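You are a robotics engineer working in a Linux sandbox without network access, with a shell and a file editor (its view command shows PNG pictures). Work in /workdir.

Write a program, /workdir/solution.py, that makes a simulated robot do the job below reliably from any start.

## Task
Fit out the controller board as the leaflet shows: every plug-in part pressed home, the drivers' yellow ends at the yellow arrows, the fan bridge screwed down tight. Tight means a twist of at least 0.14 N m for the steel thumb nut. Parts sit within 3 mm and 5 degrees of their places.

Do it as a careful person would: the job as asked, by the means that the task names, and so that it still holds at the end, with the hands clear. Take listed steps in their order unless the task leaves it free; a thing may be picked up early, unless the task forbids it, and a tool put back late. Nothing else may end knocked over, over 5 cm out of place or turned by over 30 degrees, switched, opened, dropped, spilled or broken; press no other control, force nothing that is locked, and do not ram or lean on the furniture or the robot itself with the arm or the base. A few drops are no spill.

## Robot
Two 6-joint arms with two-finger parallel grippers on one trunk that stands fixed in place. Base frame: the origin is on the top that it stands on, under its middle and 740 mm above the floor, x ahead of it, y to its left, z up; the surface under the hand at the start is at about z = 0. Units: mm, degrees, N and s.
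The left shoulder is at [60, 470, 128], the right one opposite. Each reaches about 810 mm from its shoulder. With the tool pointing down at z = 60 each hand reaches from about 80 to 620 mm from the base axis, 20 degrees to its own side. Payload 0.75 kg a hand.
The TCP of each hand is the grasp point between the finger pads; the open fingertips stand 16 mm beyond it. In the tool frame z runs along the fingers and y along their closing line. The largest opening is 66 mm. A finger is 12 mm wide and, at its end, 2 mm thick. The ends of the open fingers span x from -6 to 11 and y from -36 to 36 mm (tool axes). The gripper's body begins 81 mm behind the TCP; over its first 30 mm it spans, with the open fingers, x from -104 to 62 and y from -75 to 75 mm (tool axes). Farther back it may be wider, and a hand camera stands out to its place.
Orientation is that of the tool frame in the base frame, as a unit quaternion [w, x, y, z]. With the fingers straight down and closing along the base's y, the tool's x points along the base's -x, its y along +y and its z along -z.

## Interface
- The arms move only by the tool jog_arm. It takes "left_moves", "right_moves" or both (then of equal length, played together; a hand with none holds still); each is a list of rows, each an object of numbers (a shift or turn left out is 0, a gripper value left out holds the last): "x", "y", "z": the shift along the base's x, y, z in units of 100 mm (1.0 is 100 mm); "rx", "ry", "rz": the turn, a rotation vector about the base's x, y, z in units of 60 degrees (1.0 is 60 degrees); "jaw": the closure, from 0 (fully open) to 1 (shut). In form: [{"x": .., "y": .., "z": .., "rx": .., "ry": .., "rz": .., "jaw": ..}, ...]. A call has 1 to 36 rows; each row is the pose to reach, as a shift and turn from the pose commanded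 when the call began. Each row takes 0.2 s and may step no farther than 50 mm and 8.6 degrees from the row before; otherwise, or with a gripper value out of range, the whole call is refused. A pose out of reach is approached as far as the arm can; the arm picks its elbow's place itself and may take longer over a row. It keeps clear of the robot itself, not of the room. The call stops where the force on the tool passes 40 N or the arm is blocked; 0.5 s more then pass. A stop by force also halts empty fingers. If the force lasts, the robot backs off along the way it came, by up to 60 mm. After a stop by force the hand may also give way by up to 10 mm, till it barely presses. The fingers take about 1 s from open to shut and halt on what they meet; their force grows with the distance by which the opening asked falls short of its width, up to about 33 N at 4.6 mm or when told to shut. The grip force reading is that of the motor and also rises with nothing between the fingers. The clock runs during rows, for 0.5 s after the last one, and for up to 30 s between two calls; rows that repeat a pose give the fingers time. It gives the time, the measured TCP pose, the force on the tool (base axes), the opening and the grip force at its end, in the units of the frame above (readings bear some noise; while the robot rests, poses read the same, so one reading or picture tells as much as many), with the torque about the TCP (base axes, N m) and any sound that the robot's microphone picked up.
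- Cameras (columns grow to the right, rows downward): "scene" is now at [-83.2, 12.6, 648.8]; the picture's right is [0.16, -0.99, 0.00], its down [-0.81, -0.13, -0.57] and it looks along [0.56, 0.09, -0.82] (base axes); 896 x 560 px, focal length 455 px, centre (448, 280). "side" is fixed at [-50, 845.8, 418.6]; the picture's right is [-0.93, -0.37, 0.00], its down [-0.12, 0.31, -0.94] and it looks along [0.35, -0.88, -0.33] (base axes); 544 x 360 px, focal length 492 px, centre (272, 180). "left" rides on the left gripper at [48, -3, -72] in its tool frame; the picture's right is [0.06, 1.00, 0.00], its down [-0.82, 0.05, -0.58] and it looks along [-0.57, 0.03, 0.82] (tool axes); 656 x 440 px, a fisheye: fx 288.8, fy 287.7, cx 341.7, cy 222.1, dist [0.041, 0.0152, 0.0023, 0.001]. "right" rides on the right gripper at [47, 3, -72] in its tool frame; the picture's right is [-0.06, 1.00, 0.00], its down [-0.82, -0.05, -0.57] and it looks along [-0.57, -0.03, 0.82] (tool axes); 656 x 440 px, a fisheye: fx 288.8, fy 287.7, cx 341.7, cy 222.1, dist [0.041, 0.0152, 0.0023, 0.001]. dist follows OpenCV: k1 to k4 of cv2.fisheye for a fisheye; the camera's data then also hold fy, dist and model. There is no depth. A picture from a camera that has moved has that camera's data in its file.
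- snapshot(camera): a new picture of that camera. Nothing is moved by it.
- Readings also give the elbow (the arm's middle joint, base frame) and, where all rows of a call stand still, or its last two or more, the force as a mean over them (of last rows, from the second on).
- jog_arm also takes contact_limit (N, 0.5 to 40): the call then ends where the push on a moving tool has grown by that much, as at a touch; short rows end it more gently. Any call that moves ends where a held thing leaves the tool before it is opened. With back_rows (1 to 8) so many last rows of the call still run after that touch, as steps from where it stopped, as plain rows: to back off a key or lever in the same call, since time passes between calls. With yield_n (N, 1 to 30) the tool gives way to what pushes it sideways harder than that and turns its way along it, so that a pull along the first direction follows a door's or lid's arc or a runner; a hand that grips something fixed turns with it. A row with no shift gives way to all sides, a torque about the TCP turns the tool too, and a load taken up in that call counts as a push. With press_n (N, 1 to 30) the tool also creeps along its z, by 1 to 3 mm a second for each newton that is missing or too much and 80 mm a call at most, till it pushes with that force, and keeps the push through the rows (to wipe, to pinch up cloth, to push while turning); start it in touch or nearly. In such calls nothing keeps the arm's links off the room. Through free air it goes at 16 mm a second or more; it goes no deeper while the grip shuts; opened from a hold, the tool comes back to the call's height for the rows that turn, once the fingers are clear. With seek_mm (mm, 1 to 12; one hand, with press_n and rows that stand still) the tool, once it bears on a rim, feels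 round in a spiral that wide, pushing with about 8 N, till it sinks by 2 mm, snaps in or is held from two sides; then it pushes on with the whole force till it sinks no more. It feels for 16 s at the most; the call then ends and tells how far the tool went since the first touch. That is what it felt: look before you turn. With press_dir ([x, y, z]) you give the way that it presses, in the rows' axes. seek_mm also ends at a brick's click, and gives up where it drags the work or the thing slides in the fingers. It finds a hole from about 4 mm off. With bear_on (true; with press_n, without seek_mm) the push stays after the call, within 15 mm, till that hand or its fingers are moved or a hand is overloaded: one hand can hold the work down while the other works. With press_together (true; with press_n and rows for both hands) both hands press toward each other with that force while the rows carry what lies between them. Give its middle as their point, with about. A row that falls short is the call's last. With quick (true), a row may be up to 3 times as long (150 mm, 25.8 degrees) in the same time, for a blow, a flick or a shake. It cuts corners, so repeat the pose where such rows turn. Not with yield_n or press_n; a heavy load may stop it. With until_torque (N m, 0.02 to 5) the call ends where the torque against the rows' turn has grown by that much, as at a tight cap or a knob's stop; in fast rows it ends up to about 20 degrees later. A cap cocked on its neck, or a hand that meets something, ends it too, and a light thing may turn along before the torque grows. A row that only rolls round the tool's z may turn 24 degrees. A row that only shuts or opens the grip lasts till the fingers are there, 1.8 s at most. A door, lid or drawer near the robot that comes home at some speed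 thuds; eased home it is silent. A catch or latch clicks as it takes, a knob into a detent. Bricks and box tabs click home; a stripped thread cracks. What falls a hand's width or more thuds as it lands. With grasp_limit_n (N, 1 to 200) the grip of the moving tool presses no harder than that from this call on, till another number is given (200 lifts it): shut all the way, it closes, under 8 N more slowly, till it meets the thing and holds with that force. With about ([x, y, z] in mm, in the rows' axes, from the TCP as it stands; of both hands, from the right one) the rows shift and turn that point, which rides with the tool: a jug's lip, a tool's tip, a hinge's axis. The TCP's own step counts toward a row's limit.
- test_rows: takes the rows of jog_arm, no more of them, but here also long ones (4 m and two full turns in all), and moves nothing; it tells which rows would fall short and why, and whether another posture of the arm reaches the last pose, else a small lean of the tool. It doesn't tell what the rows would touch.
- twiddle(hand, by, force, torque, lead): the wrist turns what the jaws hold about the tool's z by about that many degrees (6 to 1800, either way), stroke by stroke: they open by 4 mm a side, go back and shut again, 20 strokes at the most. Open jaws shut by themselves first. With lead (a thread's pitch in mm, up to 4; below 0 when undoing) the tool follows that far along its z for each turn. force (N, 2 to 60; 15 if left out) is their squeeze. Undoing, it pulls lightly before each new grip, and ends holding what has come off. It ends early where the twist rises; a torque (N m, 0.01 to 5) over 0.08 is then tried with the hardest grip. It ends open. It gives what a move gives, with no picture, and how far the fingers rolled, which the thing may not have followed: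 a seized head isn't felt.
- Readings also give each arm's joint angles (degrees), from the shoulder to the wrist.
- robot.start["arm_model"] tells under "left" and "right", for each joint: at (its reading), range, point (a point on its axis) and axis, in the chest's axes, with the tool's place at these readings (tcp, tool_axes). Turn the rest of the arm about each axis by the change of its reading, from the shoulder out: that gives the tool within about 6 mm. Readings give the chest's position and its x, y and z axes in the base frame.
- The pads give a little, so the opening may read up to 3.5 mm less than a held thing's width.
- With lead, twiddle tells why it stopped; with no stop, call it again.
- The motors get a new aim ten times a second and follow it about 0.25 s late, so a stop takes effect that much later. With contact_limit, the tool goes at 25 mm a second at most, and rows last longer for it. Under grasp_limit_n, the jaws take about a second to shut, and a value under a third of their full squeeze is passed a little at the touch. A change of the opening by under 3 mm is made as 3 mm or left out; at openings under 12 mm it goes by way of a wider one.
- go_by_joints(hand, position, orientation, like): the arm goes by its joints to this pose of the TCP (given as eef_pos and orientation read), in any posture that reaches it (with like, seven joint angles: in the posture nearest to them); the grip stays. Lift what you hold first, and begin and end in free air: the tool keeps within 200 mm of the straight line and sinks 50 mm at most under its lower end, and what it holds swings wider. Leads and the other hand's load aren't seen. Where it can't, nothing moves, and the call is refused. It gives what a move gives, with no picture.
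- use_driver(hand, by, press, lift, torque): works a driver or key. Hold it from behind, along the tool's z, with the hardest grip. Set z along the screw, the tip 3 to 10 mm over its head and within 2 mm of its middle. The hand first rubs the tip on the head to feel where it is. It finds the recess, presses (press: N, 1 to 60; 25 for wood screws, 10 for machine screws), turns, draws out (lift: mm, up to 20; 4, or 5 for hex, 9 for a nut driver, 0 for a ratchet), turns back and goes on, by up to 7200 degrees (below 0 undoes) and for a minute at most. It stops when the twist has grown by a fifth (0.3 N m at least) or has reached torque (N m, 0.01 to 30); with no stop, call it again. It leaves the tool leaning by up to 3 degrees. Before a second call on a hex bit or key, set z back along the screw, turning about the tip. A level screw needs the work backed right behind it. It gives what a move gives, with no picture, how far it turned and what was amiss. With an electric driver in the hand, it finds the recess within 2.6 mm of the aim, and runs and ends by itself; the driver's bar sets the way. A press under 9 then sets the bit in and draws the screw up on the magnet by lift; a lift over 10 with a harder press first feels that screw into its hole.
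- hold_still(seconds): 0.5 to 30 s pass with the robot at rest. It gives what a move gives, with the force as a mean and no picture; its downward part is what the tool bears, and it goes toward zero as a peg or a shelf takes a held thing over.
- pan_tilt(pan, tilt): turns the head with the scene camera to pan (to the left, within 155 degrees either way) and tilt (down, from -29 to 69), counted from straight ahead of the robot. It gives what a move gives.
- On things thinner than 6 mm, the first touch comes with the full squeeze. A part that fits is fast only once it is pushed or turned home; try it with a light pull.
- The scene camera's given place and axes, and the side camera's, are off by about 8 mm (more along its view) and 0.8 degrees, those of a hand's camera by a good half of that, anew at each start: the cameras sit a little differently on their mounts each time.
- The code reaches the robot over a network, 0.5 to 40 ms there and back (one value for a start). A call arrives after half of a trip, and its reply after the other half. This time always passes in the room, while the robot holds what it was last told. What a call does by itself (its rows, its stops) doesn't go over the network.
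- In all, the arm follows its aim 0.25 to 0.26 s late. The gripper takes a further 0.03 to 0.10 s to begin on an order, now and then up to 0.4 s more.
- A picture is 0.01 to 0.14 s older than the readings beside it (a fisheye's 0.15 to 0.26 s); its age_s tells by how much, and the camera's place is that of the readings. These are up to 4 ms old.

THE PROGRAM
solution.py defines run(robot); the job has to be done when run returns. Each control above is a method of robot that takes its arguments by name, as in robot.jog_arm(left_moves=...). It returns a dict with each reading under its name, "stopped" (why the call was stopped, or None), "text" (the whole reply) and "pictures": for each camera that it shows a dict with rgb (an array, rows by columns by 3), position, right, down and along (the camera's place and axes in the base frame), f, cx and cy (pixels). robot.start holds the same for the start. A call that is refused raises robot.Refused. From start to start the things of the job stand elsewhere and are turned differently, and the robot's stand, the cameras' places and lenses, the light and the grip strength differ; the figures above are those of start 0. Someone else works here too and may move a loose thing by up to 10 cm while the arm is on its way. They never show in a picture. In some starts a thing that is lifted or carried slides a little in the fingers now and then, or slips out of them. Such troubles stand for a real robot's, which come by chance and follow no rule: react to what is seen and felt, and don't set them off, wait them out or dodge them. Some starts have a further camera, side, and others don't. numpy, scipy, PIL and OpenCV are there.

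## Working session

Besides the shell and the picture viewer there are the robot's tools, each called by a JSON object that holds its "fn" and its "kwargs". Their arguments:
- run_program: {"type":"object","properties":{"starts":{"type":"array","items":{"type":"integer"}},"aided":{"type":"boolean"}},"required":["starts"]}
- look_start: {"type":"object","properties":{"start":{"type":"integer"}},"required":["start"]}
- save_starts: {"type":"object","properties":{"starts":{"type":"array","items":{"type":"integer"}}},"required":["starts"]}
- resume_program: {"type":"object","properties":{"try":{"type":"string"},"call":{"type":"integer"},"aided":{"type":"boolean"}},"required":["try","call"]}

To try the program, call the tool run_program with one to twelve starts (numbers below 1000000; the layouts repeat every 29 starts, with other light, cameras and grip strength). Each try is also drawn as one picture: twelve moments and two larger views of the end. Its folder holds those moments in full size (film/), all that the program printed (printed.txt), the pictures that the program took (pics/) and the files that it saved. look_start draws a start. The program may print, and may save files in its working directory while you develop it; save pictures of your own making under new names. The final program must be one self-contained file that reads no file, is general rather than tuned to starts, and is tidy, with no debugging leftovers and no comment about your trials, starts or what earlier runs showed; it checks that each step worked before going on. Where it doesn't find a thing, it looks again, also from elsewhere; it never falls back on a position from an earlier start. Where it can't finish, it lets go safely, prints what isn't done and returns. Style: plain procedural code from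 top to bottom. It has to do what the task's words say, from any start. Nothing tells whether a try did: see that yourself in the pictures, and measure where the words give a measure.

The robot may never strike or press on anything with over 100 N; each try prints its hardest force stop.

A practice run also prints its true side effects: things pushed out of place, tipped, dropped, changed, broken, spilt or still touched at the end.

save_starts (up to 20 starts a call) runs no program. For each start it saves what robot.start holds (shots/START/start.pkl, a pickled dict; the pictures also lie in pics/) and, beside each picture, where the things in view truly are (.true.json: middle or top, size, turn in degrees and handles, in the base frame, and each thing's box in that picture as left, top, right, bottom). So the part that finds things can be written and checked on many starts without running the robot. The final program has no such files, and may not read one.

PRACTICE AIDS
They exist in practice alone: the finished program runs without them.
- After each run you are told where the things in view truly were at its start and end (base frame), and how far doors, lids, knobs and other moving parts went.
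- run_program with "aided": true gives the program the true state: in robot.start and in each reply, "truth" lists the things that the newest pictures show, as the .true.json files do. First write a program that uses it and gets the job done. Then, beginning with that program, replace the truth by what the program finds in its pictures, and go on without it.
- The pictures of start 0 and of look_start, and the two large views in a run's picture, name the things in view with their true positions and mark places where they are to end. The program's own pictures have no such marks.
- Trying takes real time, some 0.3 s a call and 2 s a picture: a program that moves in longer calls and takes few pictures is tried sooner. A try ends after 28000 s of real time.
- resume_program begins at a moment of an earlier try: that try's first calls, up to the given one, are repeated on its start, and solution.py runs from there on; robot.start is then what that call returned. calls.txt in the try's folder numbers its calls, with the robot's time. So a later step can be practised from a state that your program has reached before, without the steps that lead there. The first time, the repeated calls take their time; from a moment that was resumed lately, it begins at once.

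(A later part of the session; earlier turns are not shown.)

```bash
cd /workdir; cat src/a_geometry.py src/b_models.py
```

```text
import functools
import itertools
from types import SimpleNamespace as Record

import cv2
import numpy as np
from scipy.ndimage import gaussian_filter
from scipy.spatial.transform import Rotation

cv2.setNumThreads(1)
norm = np.linalg.norm
inverse = np.linalg.inv
X, Y, Z = np.eye(3)


# ---------------------------------------------------------------- poses

def pose(turn=np.eye(3), place=(0, 0, 0)):
    matrix = np.eye(4)
    matrix[:3, :3] = turn
    matrix[:3, 3] = place
    return matrix


def shift(x, y, z):
    return pose(place=(x, y, z))


def turn_by(vector):
    return cv2.Rodrigues(np.asarray(vector, float))[0]


def turn_about(axis, degrees):
    return turn_by(np.radians(degrees) * np.asarray(axis, float))


def turn_vector(turn):
    return Rotation.from_matrix(turn[:3, :3]).as_rotvec()


def angle_between(a, b):
    """The angle in degrees between the turns of two poses."""
    return np.degrees(np.arccos(np.clip((np.sum(a[:3, :3] * b[:3, :3]) - 1) / 2, -1, 1)))


def distance(a, b):
    return norm(a[:3, 3] - b[:3, 3])


def unit(vector):
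    vector = np.asarray(vector, float)
    return vector / (norm(vector, axis=-1, keepdims=True) + 1e-12)


def frame(z, x):
    """The turn whose z axis lies along z and whose x axis lies nearest to x."""
    z = unit(z)
    x = unit(x - z * (np.asarray(x) @ z))
    return np.array([x, np.cross(z, x), z]).T


def carry(matrix, points):
    return np.asarray(points, float) @ matrix[:3, :3].T + matrix[:3, 3]


def nudged(matrix, step):
    """A pose shifted by step[:3] and turned in place by the rotation vector step[3:]."""
    return pose(turn_by(step[3:]) @ matrix[:3, :3], matrix[:3, 3] + step[:3])


def step_between(a, b):
    return np.r_[b[:3, 3] - a[:3, 3], turn_vector(b[:3, :3] @ a[:3, :3].T)]


# ---------------------------------------------------------------- shapes made of convex solids

def loft(lower, upper, paint, role="solid"):
    """A convex solid between two polygons. A "mark" is only seen, a "hull" is only touched."""
    return Record(lower=np.array(lower, float), upper=np.array(upper, float), paint=paint, role=role)


def box(xs, ys, zs, paint, role="solid"):
    corners = [(xs[0], ys[0]), (xs[1], ys[0]), (xs[1], ys[1]), (xs[0], ys[1])]
    return prism(corners, zs, paint, role)


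def block(x, y, length, width, zs, paint, role="solid"):
    return box((x - length / 2, x + length / 2), (y - width / 2, y + width / 2), zs, paint, role)


def prism(corners, zs, paint, role="solid"):
    return loft([(*c, zs[0]) for c in corners], [(*c, zs[1]) for c in corners], paint, role)


def cylinder(x, y, radius, zs, paint, role="solid", sides=12):
    angles = np.arange(sides) * 2 * np.pi / sides
    radius *= 1 + (np.pi / sides) ** 2 / 3
    return prism(np.c_[x + radius * np.cos(angles), y + radius * np.sin(angles)], zs, paint, role)


def solid_faces(solid):
    """The faces (as corner lists) and the edges (ends, the two faces, whether rounded) of a solid."""
    low, up, count = solid.lower, solid.upper, len(solid.lower)
    faces, edges = [low, up], []
    for i in range(count):
        k = (i + 1) % count
        faces.append(np.array([low[i], low[k], up[k], up[i]]))
        edges += [(low[i], low[k], 0, 2 + i, False), (up[i], up[k], 1, 2 + i, False),
                  (low[k], up[k], 2 + i, 2 + k, count > 6)]
    return faces, edges


def planes_of(solids):
    """The bounding planes of solids, padded to one row of equal length for each solid."""
    rows = []
    for solid in solids:
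        middle = (solid.lower.mean(0) + solid.upper.mean(0)) / 2
        row = []
        for face in solid_faces(solid)[0]:
            normal = unit(np.cross(face - face[0], np.roll(face, -1, 0) - face[0]).sum(0))
            normal *= np.sign(normal @ (face.mean(0) - middle))
            row.append(np.r_[normal, normal @ face.mean(0)])
        rows.append(row)
    longest = max(map(len, rows))
    corners = [np.r_[s.lower, s.upper] for s in solids]
    middles = np.array([(c.min(0) + c.max(0)) / 2 for c in corners])
    return Record(planes=np.array([row + row[-1:] * (longest - len(row)) for row in rows], np.float32),
                  middles=middles, radii=np.array([norm(c - m, axis=1).max() for c, m in zip(corners, middles)]))


def face_samples(face, spacing):
    """Points spread evenly over a face, and the area that each stands for."""
    if len(face) == 4:
        u, v = (max(1, round(norm(face[k] - face[0]) / spacing)) for k in (1, 3))
        a, b = np.meshgrid((np.arange(u) + 0.5) / u, (np.arange(v) + 0.5) / v)
        a, b = a.reshape(-1, 1), b.reshape(-1, 1)
        points = (1 - b) * ((1 - a) * face[0] + a * face[1]) + b * ((1 - a) * face[3] + a * face[2])
    else:
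        middle = face.mean(0)
        rings = max(1, round(norm(face[0] - middle) / spacing))
        points = np.concatenate([middle + np.sqrt((k + 0.5) / rings) * (face - middle) for k in range(rings)])
    area = norm(np.cross(face - face[0], np.roll(face, -1, 0) - face[0]).sum(0)) / 2
    return points, np.full(len(points), area / len(points))


def clearance(bounds, points):
    """About how far each point lies outside the nearest solid; below zero inside."""
    planes = bounds.planes
    heights = np.asarray(points, np.float32) @ planes[:, :, :3].reshape(-1, 3).T - planes[:, :, 3].ravel()
    return heights.reshape(len(points), *planes.shape[:2]).max(2).min(1)


def make_shape(solids, spacing):
    """Gathers solids into a shape, with samples of its edges about spacing apart."""
    seen = [s for s in solids if s.role != "hull"]
    firm = [s for s in solids if s.role != "mark"]
    shape = Record(solids=seen, firm=firm, seen=planes_of(seen), bulk=planes_of(firm),
                   paints=np.array([PAINT_NAMES.index(s.paint) for s in seen]),
                   corners=np.concatenate([np.r_[s.lower, s.upper] for s in firm]))
    shape.middle = (shape.corners.min(0) + shape.corners.max(0)) / 2
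    shape.radius = norm(shape.corners - shape.middle, axis=1).max() + 0.5
    rows = []
    for index, solid in enumerate(seen):
        for a, b, face_a, face_b, rounded in solid_faces(solid)[1]:
            length = norm(b - a)
            if length > 0.4:
                count = max(1, round(length / spacing))
                for k in range(count):
                    rows.append([*(a + (b - a) * (k + 0.5) / count), *unit(b - a), length / count,
                                 index, face_a, face_b, rounded])
    rows = np.array(rows)
    rows = rows[clearance(shape.seen, rows[:, :3]) > -0.02]
    shape.edges = Record(points=rows[:, :3], tangents=rows[:, 3:6], lengths=rows[:, 6], solids=rows[:, 7].astype(int),
                         faces=rows[:, 8:10].astype(int), rounded=rows[:, 10] > 0)
    shape.boldness = np.where(shape.paints == PAINT_NAMES.index("gold"), 0.2, 1.0)[shape.edges.solids]
    return shape


def cast(bounds, eye, rays):
    """Where unit rays from the eye first meet the solids: range, solid and face (inf, -1, 0 for a miss)."""
    offsets = (bounds.middles - eye).astype(np.float32)
    rays = rays.astype(np.float32)
    along = rays @ offsets.T
    ray, solid = np.nonzero(np.sum(offsets ** 2, 1) - along * np.abs(along) < bounds.radii ** 2)
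    ranges, solids, faces = np.full(len(rays), np.inf), np.full(len(rays), -1), np.zeros(len(rays), int)
    slope = np.einsum("nfk,nk->nf", bounds.planes[solid, :, :3], rays[ray]) + 1e-9
    reach = (bounds.planes[:, :, 3] - bounds.planes[:, :, :3] @ eye).astype(np.float32)[solid] / slope
    entries = np.where(slope < 0, reach, -np.inf)
    face = entries.argmax(1)
    entry = entries[np.arange(len(face)), face]
    hit = np.nonzero((entry > 0) & (entry < np.where(slope > 0, reach, np.inf).min(1)))[0]
    hit = hit[np.argsort(-entry[hit])]
    ranges[ray[hit]], solids[ray[hit]], faces[ray[hit]] = entry[hit], solid[hit], face[hit]
    return ranges, solids, faces


# ---------------------------------------------------------------- cameras

def project(lens, points):
    """Pixels of points given in a camera's frame."""
    radius = np.hypot(points[..., 0], points[..., 1]) + 1e-9
    if lens.dist is None:
        scale = 1 / np.maximum(points[..., 2], 1e-3)
    else:
        angle = np.arctan2(radius, points[..., 2])
        scale = angle * np.polyval([*lens.dist[::-1], 1], np.minimum(angle, 1.6) ** 2) / radius
    return points[..., :2] * scale[..., None] * lens.focal + lens.centre


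def pixel_rays(lens, pixels):
    flat = (np.asarray(pixels, float) - lens.centre) / lens.focal
    radius = norm(flat, axis=-1, keepdims=True) + 1e-9
    angle = np.arctan(radius) if lens.dist is None else radius
    if lens.dist is not None:
        for _ in range(12):
            angle = radius / np.polyval([*lens.dist[::-1], 1], angle ** 2)
    return np.concatenate([flat / radius * np.sin(angle), np.cos(angle)], -1)


def pixels_of(view, points):
    return project(view.lens, (points - view.pose[:3, 3]) @ view.pose[:3, :3])


def sample(image, pixels, outside=0):
    """The image at pixels of any array shape, by linear interpolation."""
    flat = np.asarray(pixels, np.float32).reshape(-1, 2)
    count = len(flat)
    padded = np.zeros((count // 512 + 1, 512, 2), np.float32)
    padded.reshape(-1, 2)[:count] = flat
    values = cv2.remap(image, padded, None, cv2.INTER_LINEAR, borderValue=(outside,) * 4)
    return values.reshape(-1, *image.shape[2:])[:count].reshape(*np.shape(pixels)[:-1], *image.shape[2:])


def blur(image, sigma):
    return cv2.GaussianBlur(image, (0, 0), sigma)


# ---------------------------------------------------------------- the things of the job

# Each paint's red, green and blue, how much its shade varies and how much it gleams.
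PAINTS = {
    "mat": (77, 110, 159, 0.28, 0.001), "holder": (188, 189, 189, 0.38, 0.013), "pcb": (30, 98, 56, 0.3, 0.05),
    "steel": (135, 138, 141, 0.45, 0.2), "brass": (80, 85, 20, 0.8, 0.004), "yellow": (185, 160, 25, 0.5, 0.04),
    "socket": (52, 54, 51, 1.2, 0.002), "hole": (36, 36, 35, 1.5, 0.002), "red socket": (127, 48, 41, 0.4, 0.025),
    "blue socket": (48, 81, 135, 0.6, 0.006), "green socket": (47, 98, 57, 0.8, 0.004), "teal": (68, 107, 118, 0.3, 0.003),
    "orange socket": (125, 66, 20, 0.8, 0.015), "finger": (30, 30, 29, 0.9, 0.002), "black": (46, 47, 47, 1.2, 0.003),
    "navy": (48, 82, 155, 0.85, 0.004), "groove": (20, 34, 68, 0.9, 0.002), "purple": (69, 43, 105, 0.45, 0.03),
    "gold": (125, 100, 35, 0.7, 0.018), "copper": (85, 56, 38, 1.0, 0.008), "red": (185, 42, 33, 0.45, 0.03),
    "blue": (54, 114, 200, 0.42, 0.018), "green": (76, 155, 94, 0.55, 0.006), "orange": (188, 104, 52, 0.55, 0.03),
    "grey": (152, 153, 156, 0.45, 0.003), "cream": (171, 166, 154, 0.55, 0.04), "tray": (151, 37, 36, 0.55, 0.005),
    "paper": (209, 212, 204, 0.6, 0.009), "wood": (215, 185, 135, 0.35, 0.002)}
PAINT_NAMES = list(PAINTS)
PAINT_COLOURS = np.array(list(PAINTS.values()))[:, :3]
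SHINY = np.array([name in ("steel", "brass", "gold", "copper") for name in PAINTS])

PCB_TOP, SOCKET_TOP, POST_TOP, STUD_TOP = 12.0, 22.0, 47.7, 66.5
DRIVER_SOCKETS = [(36, 48), (36, 16), (36, -16), (36, -48)]
POSTS = [(36, 80), (36, -80)]
SOCKETS = {"red fuse": (-6, 70), "blue fuse": (-6, 26), "relay": (-6, -22), "memory stick": (-6, -70),
           "green plug": (-44, 55), "orange plug": (-44, 0), "black plug": (-44, -55)}
STICK_POCKET = (-22, -26.2, 16.8)
PLUG_WIDTHS = {"green plug": 20, "orange plug": 15, "black plug": 10}


def socket_solids(x, y, length, width, heights, paint, slots):
    """A block with slots (offset in y, length, width) marked on its top."""
    top = heights[1]
    return [block(x, y, length, width, heights, paint)] + \
        [block(x, y + offset, along, across, (top - 0.5, top + 0.03), "hole", "mark") for offset, along, across in slots]


def board_solids():
    heights = (PCB_TOP, SOCKET_TOP)
    solids = [block(0, 0, 130.5, 198.5, (0, 10.3), "steel"), block(0, 0, 123.7, 191.7, (10.3, PCB_TOP), "pcb"),
              block(0, 0, 175.2, 23.2, (0, 2.7), "steel")]
    solids += [cylinder(x, 0, 4.8, (2.7, 6), "steel") for x in (-77, 77)]
    for x, y in DRIVER_SOCKETS:
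        solids += socket_solids(x, y, 23.8, 18.8, heights, "socket", [(6.35, 20, 2.3), (-6.35, 20, 2.3)])
        solids.append(prism([(15.8, y - 7.5), (23.1, y), (15.8, y + 7.5)], (PCB_TOP - 0.5, PCB_TOP + 0.03), "yellow", "mark"))
    for colour in ("red", "blue"):
        solids += socket_solids(*SOCKETS[colour + " fuse"], 10.8, 23.8, heights, colour + " socket", [(0, 2.2, 16)])
    solids += socket_solids(*SOCKETS["relay"], 17.8, 25.8, heights, "socket", [(6.5, 7.8, 2.3), (-6.5, 7.8, 2.3)])
    solids += socket_solids(*SOCKETS["memory stick"], 9.8, 17.8, heights, "socket", [(0, 6, 13.6)])
    for name, paint in zip(PLUG_WIDTHS, ("green socket", "orange socket", "socket")):
        width = PLUG_WIDTHS[name]
        solids += socket_solids(*SOCKETS[name], 11.8, width + 4.1, heights, paint, [(0, 7.9, width + 0.7)])
    for x, y in POSTS:
        solids += [cylinder(x, y, 4.8, (PCB_TOP, POST_TOP), "brass"), cylinder(x, y, 2.3, (POST_TOP, STUD_TOP), "steel")]
    return solids + [cylinder(-44, y, 3.9, (PCB_TOP, 20.5), "black") for y in (85, -85)]


def driver_holder_solids():
    solids = [block(0, 0, 169.8, 100, (0, 5.6), "holder")]
    for y in (26, -26):
        for x in (0, 50):
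            solids += socket_solids(x, y, 27.6, 22.6, (5.6, 11.9), "holder", [(6.35, 20, 2.3), (-6.35, 20, 2.3)])
        solids.append(cylinder(-55, y, 2, (5.6, 10), "holder"))
    return solids


def plug_holder_solids():
    heights = (5.6, 14)
    solids = [block(0, 0, 169.8, 100, (0, 5.6), "holder")]
    for y in (26, -26):
        solids += socket_solids(-62, y, 9.8, 24, heights, "holder", [(0, 2.2, 16)])
    solids += socket_solids(-22, 26, 15.4, 23, heights, "holder", [(6.5, 7.8, 2.3), (-6.5, 7.8, 2.3)])
    solids += socket_solids(*STICK_POCKET[:2], 13.6, 20.5, (5.6, 16), "holder", [(0, 6, 13.6)])
    for x, y, width in ((22, 26, 20), (22, -26, 15), (64, 0, 10)):
        solids += socket_solids(x, y, 15.5, width + 8.2, heights, "holder", [(0, 7.9, width + 0.7)])
    return solids


def bridge_solids():
    solids = [block(0, 0, 44, 183.6, (0, 6), "teal"), block(0, 0, 39.2, 39.2, (6, 21), "black"),
              cylinder(0, 0, 8.3, (20.5, 21.03), "steel", "mark")]
    solids += [cylinder(0, y, 2.9, (-0.03, 6.03), "hole", "mark") for y in (80, -80)]
    return solids + [cylinder(x, y, 2.6, (20.5, 21.03), "steel", "mark", 8) for x in (16, -16) for y in (16, -16)]


def rest_solids():
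    return [block(0, 0, 30, 150, (0, 3), "holder")] + [block(0, y, 50, 10, (0, 12), "holder") for y in (56, -56)]


def tray_solids():
    return [block(0, 0, 170, 100, (0, 2), "tray")] + [block(x, 0, 2, 100, (2, 24), "tray") for x in (84, -84)] \
        + [block(0, y, 166, 2, (2, 24), "tray") for y in (49, -49)]


def leaflet_solids():
    """A leaning sheet and the room behind it, from its lower edge."""
    return [loft([(0, -210, 0), (200, -210, 0), (200, 210, 0), (0, 210, 0)],
                 [(152, -210, 260), (200, -210, 260), (200, 210, 260), (152, 210, 260)], "paper")]


def bench_solids():
    """The bare top beside the mat, from the mat's edge."""
    return [box((-400, 400), (-300, 0), (-1, 0.05), "wood", "mark"), box((-400, 400), (-300, 0), (-2, -1), "wood", "hull")]


def finger_solids(side):
    """A finger in the tool's frame when the jaws are shut."""
    sections = [[(x, side * y, z) for x, y in ((x0, y0), (x1, y0), (x1, y1), (x0, y1))] for x0, x1, y0, y1, z in
                ((-1.7, 8.2, 0, 2, 16.3), (-19.3, 17.4, 5, 25.7, -32), (-26, 30, 6.5, 26, -42), (-26, 31, 8, 26, -81))]
    return [loft(near, far, "finger") for near, far in zip(sections, sections[1:])]


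# A part's frame has its origin where it bears on its socket, and the board's axes once it is home.

def driver_solids():
    solids = [box((-5.2, 10.1), (-7.6, 7.6), (2.4, 4.05), "purple"), box((-10.2, -5.2), (-7.6, 7.6), (2.35, 4.95), "yellow"),
              box((-4.5, 9.4), (-6.35, 6.35), (4.05, 17), "navy")]
    solids += [block(2.45, y, 13.96, 1.6, (7, 17.03), "groove", "mark") for y in (np.arange(4) - 1.5) * 2.85]
    for y in (-6.35, 6.35):
        solids += [block(0, y, 20.15, 2.45, (0, 2.4), "black"), block(0, y, 18.6, 0.9, (-6.1, 0), "gold", "hull")]
        solids += [block(x, y, 0.8, 0.8, (-6.1, 0), "gold", "mark") for x in (np.arange(8) - 3.5) * 2.54]
    return solids


def fuse_solids(paint):
    return [block(0, 0, 4.6, 18.8, (0, 12.2), paint)] + [block(0, y, 0.5, 5.4, (-6.8, 0), "steel") for y in (-4.65, 4.65)]


def relay_solids():
    return [block(0, 0, 14.9, 22.8, (0, 24.8), "grey")] + [block(0, y, 6.1, 1, (-7.9, 0), "copper") for y in (-6.5, 6.5)]


def stick_solids():
    return [block(0, 0, 7.5, 16, (0, 32.2), "cream"), block(0, 0, 4.5, 12, (-10.4, 0), "steel")]


def plug_solids(paint, width):
    solids = [block(0, 0, 11.7, width, (0, 13.9), paint), block(0, 0, 6.4, width - 0.75, (-8.1, 0), paint)]
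    for y in np.arange(2.5 - width / 2, width / 2, 5):
        solids += [box((-5.88, -5.5), (y - 1.45, y + 1.45), (4.15, 7.45), "hole", "mark"),
                   cylinder(0, y, 1.6, (13.5, 13.93), "steel", "mark", 8)]
    return solids


def nut_solids():
    return [cylinder(0, 0, 9.65, (4, 13.1), "steel", sides=16), cylinder(0, 0, 7, (0, 4), "steel"),
            cylinder(0, 0, 2.9, (12.5, 13.13), "hole", "mark"), cylinder(0, 0, 2.7, (-0.03, 0.5), "hole", "mark")]


PART_SOLIDS = {"driver": driver_solids(), "red fuse": fuse_solids("red"), "blue fuse": fuse_solids("blue"),
               "relay": relay_solids(), "memory stick": stick_solids(), "nut": nut_solids(),
               **{name: plug_solids(name.split()[0], width) for name, width in PLUG_WIDTHS.items()}}
SHAPES = {kind: make_shape(solids, 2.0) for kind, solids in PART_SOLIDS.items()}
SHAPES.update({kind: make_shape(solids, 5.0) for kind, solids in (
    ("board", board_solids()), ("driver holder", driver_holder_solids()), ("plug holder", plug_holder_solids()),
    ("bridge", bridge_solids()), ("rest", rest_solids()), ("tray", tray_solids()), ("leaflet", leaflet_solids()),
    ("bench", bench_solids()))})
FINGERS = {side: make_shape(finger_solids(side), 3.0) for side in (1, -1)}


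def make_thing(kind, place):
    return Record(kind=kind, shape=SHAPES[kind], pose=place)
```

```bash
cd /workdir; cat src/c_arm.py src/g_look.py src/h_move.py
```

```text
# ---------------------------------------------------------------- the arms: geometry and calibration

JOINT_AXES = np.array([-Z, Y, Y, -X, Y, -X])
TOOL_TURN = np.array([-Z, Y, X]).T
FULL_GAP = 66.0
# How far off may be: six joint zeros and two sags (degrees), the arm's foot and its camera's mount (mm, radians).
ERROR_SPREAD = np.array([1.0, 0.7, 0.7, 3, 3, 3, 0.5, 0.5, 8, 8, 2, 0.004, 0.004, 0.002, 3, 3, 7, 0.008, 0.008, 0.008])
FRICTION = np.array([0.2, 1.0, 0.42, 0.4, 0.28, 0.3])
MODEL_NOISE = np.array([0.7, 0.7, 0.7, 0.003, 0.003, 0.003])


def read_tool(reply, hand):
    w, x, y, z = reply[hand + "_orientation"]
    return pose(Rotation.from_quat([x, y, z, w]).as_matrix(), reply[hand + "_eef_pos"])


def read_camera(picture):
    axes = np.array([picture["right"], picture["down"], picture["along"]]).T
    return pose(Rotation.from_matrix(axes).as_matrix(), picture["position"])


def make_arm(start, hand):
    model = start["arm_model"][hand]
    chest = pose(np.array(start["chest axes"]).T, start["chest position"])
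    shoulder, elbow, wrist, tcp = carry(chest, [model["point"][1], model["point"][3], model["point"][5], model["tcp"]])
    arm = Record(hand=hand, shoulder=shoulder, links=[0, norm(elbow - shoulder), norm(wrist - elbow), 0, 0, norm(tcp - wrist)],
                 errors=np.zeros(len(ERROR_SPREAD)), doubt=np.diag(ERROR_SPREAD ** 2), sightings=[], fix=None, held=None,
                 command=read_tool(start, hand), gap=start[hand + "_finger_gap"], jaw=0.0,
                 in_step=False, leads=np.c_[[0, -0.5, -0.4, 0, -0.1, 0], FRICTION],
                 lead_doubts=np.array([np.diag([0.5, 0.3]) ** 2 * friction for friction in FRICTION]))
    readings, ranges = np.delete(model["at"], 2), np.delete(model["range"], 2, 0)
    arm.joints = joints_for(arm, arm.command, readings)
    arm.zeros = arm.joints - readings
    arm.limits = ranges + arm.zeros[:, None]
    arm.home = np.array([15 * np.sign(shoulder[1]), -88, 85, 0, 93, 15 * np.sign(shoulder[1])])
    arm.mount = inverse(arm.command) @ read_camera(start["pictures"][hand])
    arm.grip = inverse(arm.mount)
    return arm


def chain(arm, joints):
    """The tool's pose at these joint angles, with each joint's place and axis."""
    turn, point, points, axes = np.eye(3), arm.shoulder, [], []
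    for axis, angle, link in zip(JOINT_AXES, joints, arm.links):
        points.append(point)
        axes.append(turn @ axis)
        turn = turn @ turn_about(axis, angle)
        point = point + link * turn[:, 0]
    return pose(turn @ TOOL_TURN, point), np.array(points), np.array(axes)


def joints_for(arm, tools, like):
    """The joint angles for tool poses, in the posture nearest to like; nan where it is too far."""
    _, upper, fore, _, _, hand = arm.links
    x, y, z = np.moveaxis(tools[..., :3, 3] - hand * tools[..., :3, 2] - arm.shoulder, -1, 0)
    bend = (x * x + y * y + z * z - upper ** 2 - fore ** 2) / (2 * upper * fore)
    waist, elbow = np.arctan2(y, x), np.arccos(np.where(np.abs(bend) <= 1, bend, np.nan))
    lift = -np.arctan2(z, np.hypot(x, y)) - np.arctan2(fore * np.sin(elbow), upper + fore * bend)
    across = np.stack([-np.sin(waist), np.cos(waist), 0 * waist], -1)
    along = np.cos(lift + elbow)[..., None] * np.cross(across, Z) - np.sin(lift + elbow)[..., None] * Z
    rest = np.stack([along, across, np.cross(along, across)], -2) @ tools[..., :3, :3] @ TOOL_TURN.T
    joints = np.degrees(np.stack([-waist, lift, elbow, np.arctan2(-rest[..., 1, 0], -rest[..., 2, 0]),
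                                  np.arccos(np.clip(rest[..., 0, 0], -1, 1)), np.arctan2(-rest[..., 0, 1], rest[..., 0, 2])], -1))
    flipped = wrapped(joints * [1, 1, 1, 1, -1, 1] + [0, 0, 0, 180, 0, 180])
    ways = [np.abs(posture - like)[..., 3:5].sum(-1, keepdims=True) for posture in (joints, flipped)]
    return np.where(ways[1] < ways[0], flipped, joints)


def wrapped(degrees):
    return (degrees + 180) % 360 - 180


def sags(joints):
    """How strongly gravity bends the shoulder and the elbow, roughly from 0 to 1."""
    upper, fore = np.cos(np.radians([joints[..., 1], joints[..., 1] + joints[..., 2]]))
    return np.stack([0.55 * upper + 0.45 * fore, fore], -1)


def joint_errors(arm, joints):
    return arm.errors[:6] + (arm.errors[6:8] * sags(joints)) @ np.eye(2, 6, 1)


def true_foot(arm):
    return shift(*arm.shoulder) @ nudged(np.eye(4), arm.errors[8:14]) @ shift(*-arm.shoulder)


def true_mount(arm):
    return arm.mount @ nudged(np.eye(4), arm.errors[14:])


def model_camera(arm, joints):
    """Where the hand's camera truly is at these joint readings, and how each of the arm's errors nudges it."""
    tool, points, axes = chain(arm, joints + joint_errors(arm, joints))
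    camera = true_foot(arm) @ tool @ true_mount(arm)
    by_joint = np.radians(np.c_[np.cross(axes, camera[:3, 3] - points), axes])
    by_foot = np.r_[np.eye(3, 6), np.c_[np.cross(np.eye(3), camera[:3, 3] - arm.shoulder), np.eye(3)]]
    return camera, np.r_[by_joint, by_joint[1:3] * sags(joints)[:, None], by_foot, np.kron(np.eye(2), camera[:3, :3].T)].T


def calibrate(arm, rounds):
    """Fits the arm's errors to the places at which its camera has found itself."""
    for _ in range(rounds):
        matrix, pull = np.diag(ERROR_SPREAD ** -2), -arm.errors * ERROR_SPREAD ** -2
        for sighting in arm.sightings:
            camera, moves = model_camera(arm, sighting.joints)
            miss = step_between(camera, sighting.pose)
            weighted = moves.T @ sighting.certainty / np.sqrt(1 + (miss @ sighting.certainty @ miss) / 30)
            matrix, pull = matrix + weighted @ moves, pull + weighted @ miss
        arm.doubt = inverse(matrix)
        arm.errors = arm.errors + arm.doubt @ pull


def local_fix(arm, camera):
    """What the last picture showed the model to be off by, fading with the way from where it was taken."""
    if arm.fix is None:
        return np.zeros(6)
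    return arm.fix.step * np.exp(-(distance(camera, arm.fix.camera) / 150) ** 2 - (angle_between(camera, arm.fix.camera) / 45) ** 2)


def tool_at(arm, joints=None):
    """The true pose of the tool at some joint readings, by default the present ones."""
    camera = model_camera(arm, arm.joints if joints is None else joints)[0]
    return nudged(camera, local_fix(arm, camera)) @ arm.grip


def joints_to(arm, tools, like):
    """The joint readings at which the tool truly has these poses."""
    cameras = tools @ inverse(arm.grip)
    if cameras.ndim == 2:
        cameras = nudged(cameras, -local_fix(arm, cameras))
    joints = joints_for(arm, inverse(true_foot(arm)) @ cameras @ inverse(true_mount(arm)), like)
    return joints - joint_errors(arm, joints)


def joint_room(arm, joints):
    """How many degrees are left to the nearest joint limit or to a straight elbow or wrist; below zero out of reach."""
    room = np.minimum(joints - arm.limits[:, 0] - [0, 0, 27, 0, 0, 0], arm.limits[:, 1] - joints).min(-1)
    return np.nan_to_num(np.minimum(room, np.abs(joints[..., 4]) - 14), nan=-99)


def fingers_at(tool, gap):
    return [Record(kind="finger", shape=FINGERS[side], pose=tool @ shift(0, side * gap / 2, 0)) for side in (1, -1)]


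# ---------------------------------------------------------------- taking pictures with the hands

def make_view(picture, camera):
    """A picture with its colours balanced on the mat."""
    lens = Record(focal=np.array([picture["f"], picture.get("fy", picture["f"])]),
                  centre=np.array([picture["cx"], picture["cy"]]), dist=picture.get("dist"))
    image = picture["rgb"].astype(np.float32)
    rows, columns = np.indices(image.shape[:2])
    valid = (np.minimum(rows, image.shape[0] - 1 - rows) > 2) & (np.minimum(columns, image.shape[1] - 1 - columns) > 2)
    if lens.dist is not None:
        valid &= np.hypot(columns - lens.centre[0], rows - lens.centre[1]) < 1.11 * lens.focal[0]
    mat = (mat_mask(image) > 0) & valid
    gains = PAINT_COLOURS[0] / np.median(image[mat], 0) if mat.sum() > 3000 else np.ones(3)
    noise = 1.5 * np.median(np.abs(image - blur(image, 1.0))[valid]) * gains.mean()
    balanced = (image * gains).astype(np.float32)
    return Record(lens=lens, pose=camera, image=balanced, valid=valid.astype(np.float32), fingers=[],
                  smooth=blur(balanced, 0.55 + 0.08 * noise), sharp=blur(balanced, 0.5), grain=0.3 + 0.03 * noise)


def edges_met(view, thing):
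    edges = visible_edges(view, thing, [])
    return np.mean(edge_terms(view, thing.pose, edges, 2)[1]) if len(edges.index) > 30 else 0


def locate(view, doubt, origin, board, others):
    """Corrects a view's pose, known to within doubt, by the grid and the board. Returns what they tell of it."""
    guess, prior = view.pose, inverse(doubt)
    marks = grid_marks(view)
    spread = np.sqrt(np.trace(doubt[3:, 3:]) / 3)
    if spread > 0.009 and len(marks.rays) > 25:
        view.pose, lines = grid_lock(view, marks, 1.2 * spread)
        step = step_between(guess, view.pose)
        likely = doubt[:2, 2:] @ np.linalg.solve(doubt[2:, 2:], step[2:])
        view.pose[:2, 3] += likely + (origin - lines - likely + GRID_PITCH / 2) % GRID_PITCH - GRID_PITCH / 2
        if board is not None:
            view.pose = max((shift(x, y, 0) @ view.pose for x in (0, -GRID_PITCH, GRID_PITCH) for y in (0, -GRID_PITCH, GRID_PITCH)),
                            key=lambda camera: edges_met(Record(**{**vars(view), "pose": camera}), board))
        marks = grid_marks(view)
    for number, reach in enumerate((8, 5, 3, 2, 1.5, 1.2)):
        misses, moves = grid_terms(view.pose, marks, origin)
        weights = marks.strengths * tapered(misses, 1.2 * reach) / 0.5 ** 2
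        view.marks_met = np.sum(np.abs(misses) < 1), len(misses)
        matrix, pull = moves.T * weights @ moves, -moves.T * weights @ misses
        if board is not None and number > 1:
            if number % 2 == 0:
                edges = visible_edges(view, board, others)
            if len(edges.index) > 10:
                misses, weights, moves = edge_terms(view, board.pose, edges, reach)
                moves[:, 3:] += np.cross(board.pose[:3, 3] - view.pose[:3, 3], moves[:, :3])
                weighted = moves.T * weights * tapered(misses, 1.2 * reach) / 0.7 ** 2
                matrix, pull = matrix + weighted @ moves, pull - weighted @ misses
        view.pose = nudged(view.pose, np.linalg.solve(matrix + prior, pull + prior @ step_between(view.pose, guess)))
    return matrix


def look(job, arm):
    """A picture of a hand's camera, with the camera's true pose. The arm's model learns from it."""
    picture = job.robot.snapshot(camera=arm.hand)["pictures"][arm.hand]
    arm.joints = joints_for(arm, read_camera(picture) @ inverse(arm.mount), arm.joints)
    camera, moves = model_camera(arm, arm.joints)
    view = make_view(picture, camera)
    view.hand, view.gap, view.joints, view.picture = arm.hand, arm.gap, arm.joints, picture  # dev
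    view.fingers = fingers_at(camera @ arm.grip, arm.gap)
    if job.grid is None:
        view.pose, job.grid = grid_lock(view, grid_marks(view), 0.06)
    doubt = moves @ arm.doubt @ moves.T + np.diag((1.5 * MODEL_NOISE) ** 2)
    certainty = locate(view, doubt, job.grid, job.board, job.things + in_hands(job, arm))
    met, count = view.marks_met
    view.located = met > 0.6 * count and np.linalg.eigvalsh(certainty * np.outer(MODEL_NOISE, MODEL_NOISE))[0] > 0.5
    if met <= 0.6 * count:
        view.pose = tool_at(arm) @ inverse(arm.grip)
    if view.located:
        sighting = Record(joints=arm.joints, pose=view.pose, certainty=inverse(inverse(certainty) + np.diag(MODEL_NOISE ** 2)))
        arm.sightings = arm.sightings[:20] + arm.sightings[20:][-30:] + [sighting]
        calibrate(arm, 3 if len(arm.sightings) < 8 else 1)
        camera = model_camera(arm, arm.joints)[0]
    arm.fix = Record(camera=camera, step=step_between(camera, view.pose))
    view.tool = view.pose @ arm.grip
    view.fingers = fingers_at(view.tool, arm.gap)
    return view


def other_arm(job, arm):
    return job.arms["left" if arm.hand == "right" else "right"]


def in_hands(job, arm):
    """The other hand's fingers and what either hand holds, where they now are."""
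    other = other_arm(job, arm)
    held = [make_thing(one.held.kind, tool_at(one) @ one.held.in_hand) for one in (arm, other) if one.held]
    return fingers_at(tool_at(other), other.gap) + held


def find_fingers(arm, views):
    """Measures where the fingers are in the camera's frame, from their outline in some views."""
    tool = inverse(true_mount(arm))
    prior = np.diag(np.repeat([1.0, 0.006], 3) ** -2)
    first = tool
    for reach in (6, 4, 3, 2, 1.5):
        matrix, pull = prior, prior @ step_between(tool, first)
        for view in views:
            level = Record(**{**vars(view), "pose": shift(0, 0, 500), "fingers": []})
            for finger in fingers_at(level.pose @ tool, view.gap):
                edges = visible_edges(level, finger, [])
                misses, weights, moves = edge_terms(level, finger.pose, edges, reach)
                moves[:, 3:] += np.cross(finger.pose[:3, 3] - level.pose[:3, 3] - tool[:3, 3], moves[:, :3])
                outline = (edges.own.sum(0) == 1) & (edges.points[:, 2] > -25)
                weighted = moves.T * weights * outline * tapered(misses, 1.2 * reach) / len(views)
                matrix, pull = matrix + weighted @ moves, pull + weighted @ misses
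        tool = nudged(tool, np.linalg.solve(matrix, pull))
    arm.grip = tool


# ---------------------------------------------------------------- moving the arms

TIP = np.array([3.2, 0, 16.3])
ROW_MM, ROW_DEGREES, ROW_COUNT = 46, 8.2, 36


def take_reply(job, reply):
    job.reply = reply
    for arm in job.arms.values():
        arm.joints = joints_for(arm, read_tool(reply, arm.hand), np.delete(reply[arm.hand + "_joint angles"], 2) + arm.zeros)
        arm.gap = reply[arm.hand + "_finger_gap"]
    return reply


def between(first, last, share):
    return nudged(first, share * step_between(first, last))


def play(job, arm, commands, jaw=None, **options):
    """Sends commanded poses as rows, split where they step too far. Returns the last reply."""
    poses = [arm.command]
    for command in commands:
        first = poses[-1]
        count = int(max(distance(first, command) / ROW_MM, angle_between(first, command) / ROW_DEGREES)) + 1
        poses += [between(first, command, k / count) for k in range(1, count + 1)]
    arm.jaw = arm.jaw if jaw is None else jaw
    for first in range(1, len(poses), ROW_COUNT):
        batch = poses[first:first + ROW_COUNT]
        steps = [step_between(arm.command, command) / np.repeat([100, np.radians(60)], 3) for command in batch]
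        rows = [dict(zip(("x", "y", "z", "rx", "ry", "rz"), step.tolist())) for step in steps]
        if jaw is not None:
            rows[0]["jaw"] = float(jaw)
        reply = take_reply(job, job.robot.jog_arm(**{arm.hand + "_moves": rows}, **options))
        arm.command = batch[-1]
        if reply["stopped"] or "press_n" in options:
            log(job, "stop", arm.hand, reply["stopped"], reply[arm.hand + "_contact_force"])  # dev
            swing(job, arm, arm.joints, rest=False)
            return reply
    return reply


def resting_command(arm):
    """The command at which the joints have no pull to leave their places."""
    return chain(arm, arm.joints + arm.leads[:, 0])[0]


def swing(job, arm, joints, rest=True):
    """Moves by the joints. This also makes the commanded pose a known one again after a stop."""
    first = arm.joints
    sides = np.sign(joints - first) * (np.abs(joints - first) > 0.3)
    aim = joints + arm.leads[:, 0] + sides * arm.leads[:, 1]
    command = chain(arm, aim)[0]
    x, y, z, w = Rotation.from_matrix(command[:3, :3]).as_quat()
    reply = take_reply(job, job.robot.go_by_joints(hand=arm.hand, position=command[:3, 3].tolist(), orientation=[w, x, y, z],
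                                                   like=np.insert(aim - arm.zeros, 2, 0).tolist()))
    arm.command, arm.in_step = (resting_command(arm), False) if reply["stopped"] else (command, True)
    if rest and not reply["stopped"]:
        play(job, arm, [chain(arm, joints + arm.leads[:, 0])[0]])
        learn_leads(arm, first, joints, sides * (np.abs(joints - first) > 3), 0.2)
    return not reply["stopped"]


def learn_leads(arm, first, wanted, sides, noise=0.08):
    """Updates, for each joint, how far it sags and how far friction holds it back."""
    for joint, side in enumerate(sides):
        doubt = arm.lead_doubts[joint]
        doubt += np.diag([0.3, 0.1]) ** 2 * min(1, 0.01 + np.abs(wanted - first).max() / 90) * FRICTION[joint]
        if side:
            along = np.array([1, side])
            gain = doubt @ along / (along @ doubt @ along + noise ** 2)
            arm.leads[joint] += gain * np.clip(wanted[joint] - arm.joints[joint], -1, 1)
            doubt -= np.outer(gain, along @ doubt)


def drive(job, arm, path, jaw=None, holds=2, relax=True, **options):
    """Takes the joints along a path of readings, aiming each past its friction, and lets them rest at the end."""
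    first = arm.joints
    aims, last, sides = [], first, np.zeros(6)
    for joints in path:
        moved = np.abs(joints - last) > 0.025
        sides, last = np.where(moved, np.sign(joints - last), sides), np.where(moved, joints, last)
        aims.append(joints + arm.leads[:, 0] + sides * arm.leads[:, 1])
    aims += aims[-1:] * holds + [path[-1] + arm.leads[:, 0]] * relax
    reply = play(job, arm, [chain(arm, aim)[0] for aim in aims], jaw, **options)
    if arm.in_step and holds and not reply["stopped"]:
        learn_leads(arm, first, path[-1], sides)
    return reply


def line_path(arm, joints, tool, step):
    """Joint readings that take the tool straight from where it is at joints to a pose."""
    first, path = tool_at(arm, joints), [joints]
    count = int(max(distance(first, tool) / step, angle_between(first, tool) / 7)) + 1
    for k in range(1, count + 1):
        path.append(joints_to(arm, between(first, tool, k / count), path[-1]))
    return path[1:]


def tip_miss(arm, tool):
    return carry(tool_at(arm), TIP) - carry(tool, TIP)


def settle(job, arm, tool, within, tries=4):
    """Brings the fingertips to a pose to within so many mm, by small corrections."""
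    for _ in range(tries):
        if norm(tip_miss(arm, tool)) < within and angle_between(tool_at(arm), tool) < 0.5 + within / 2:
            break
        drive(job, arm, line_path(arm, arm.joints, tool, 6))


def glide(job, arm, tool, step=12, **options):
    """Takes the tool along a straight line, so many mm a row."""
    return drive(job, arm, line_path(arm, arm.joints, tool, step), **options)


def set_jaws(job, arm, opening):
    return play(job, arm, [arm.command], 1 - opening / FULL_GAP)
```

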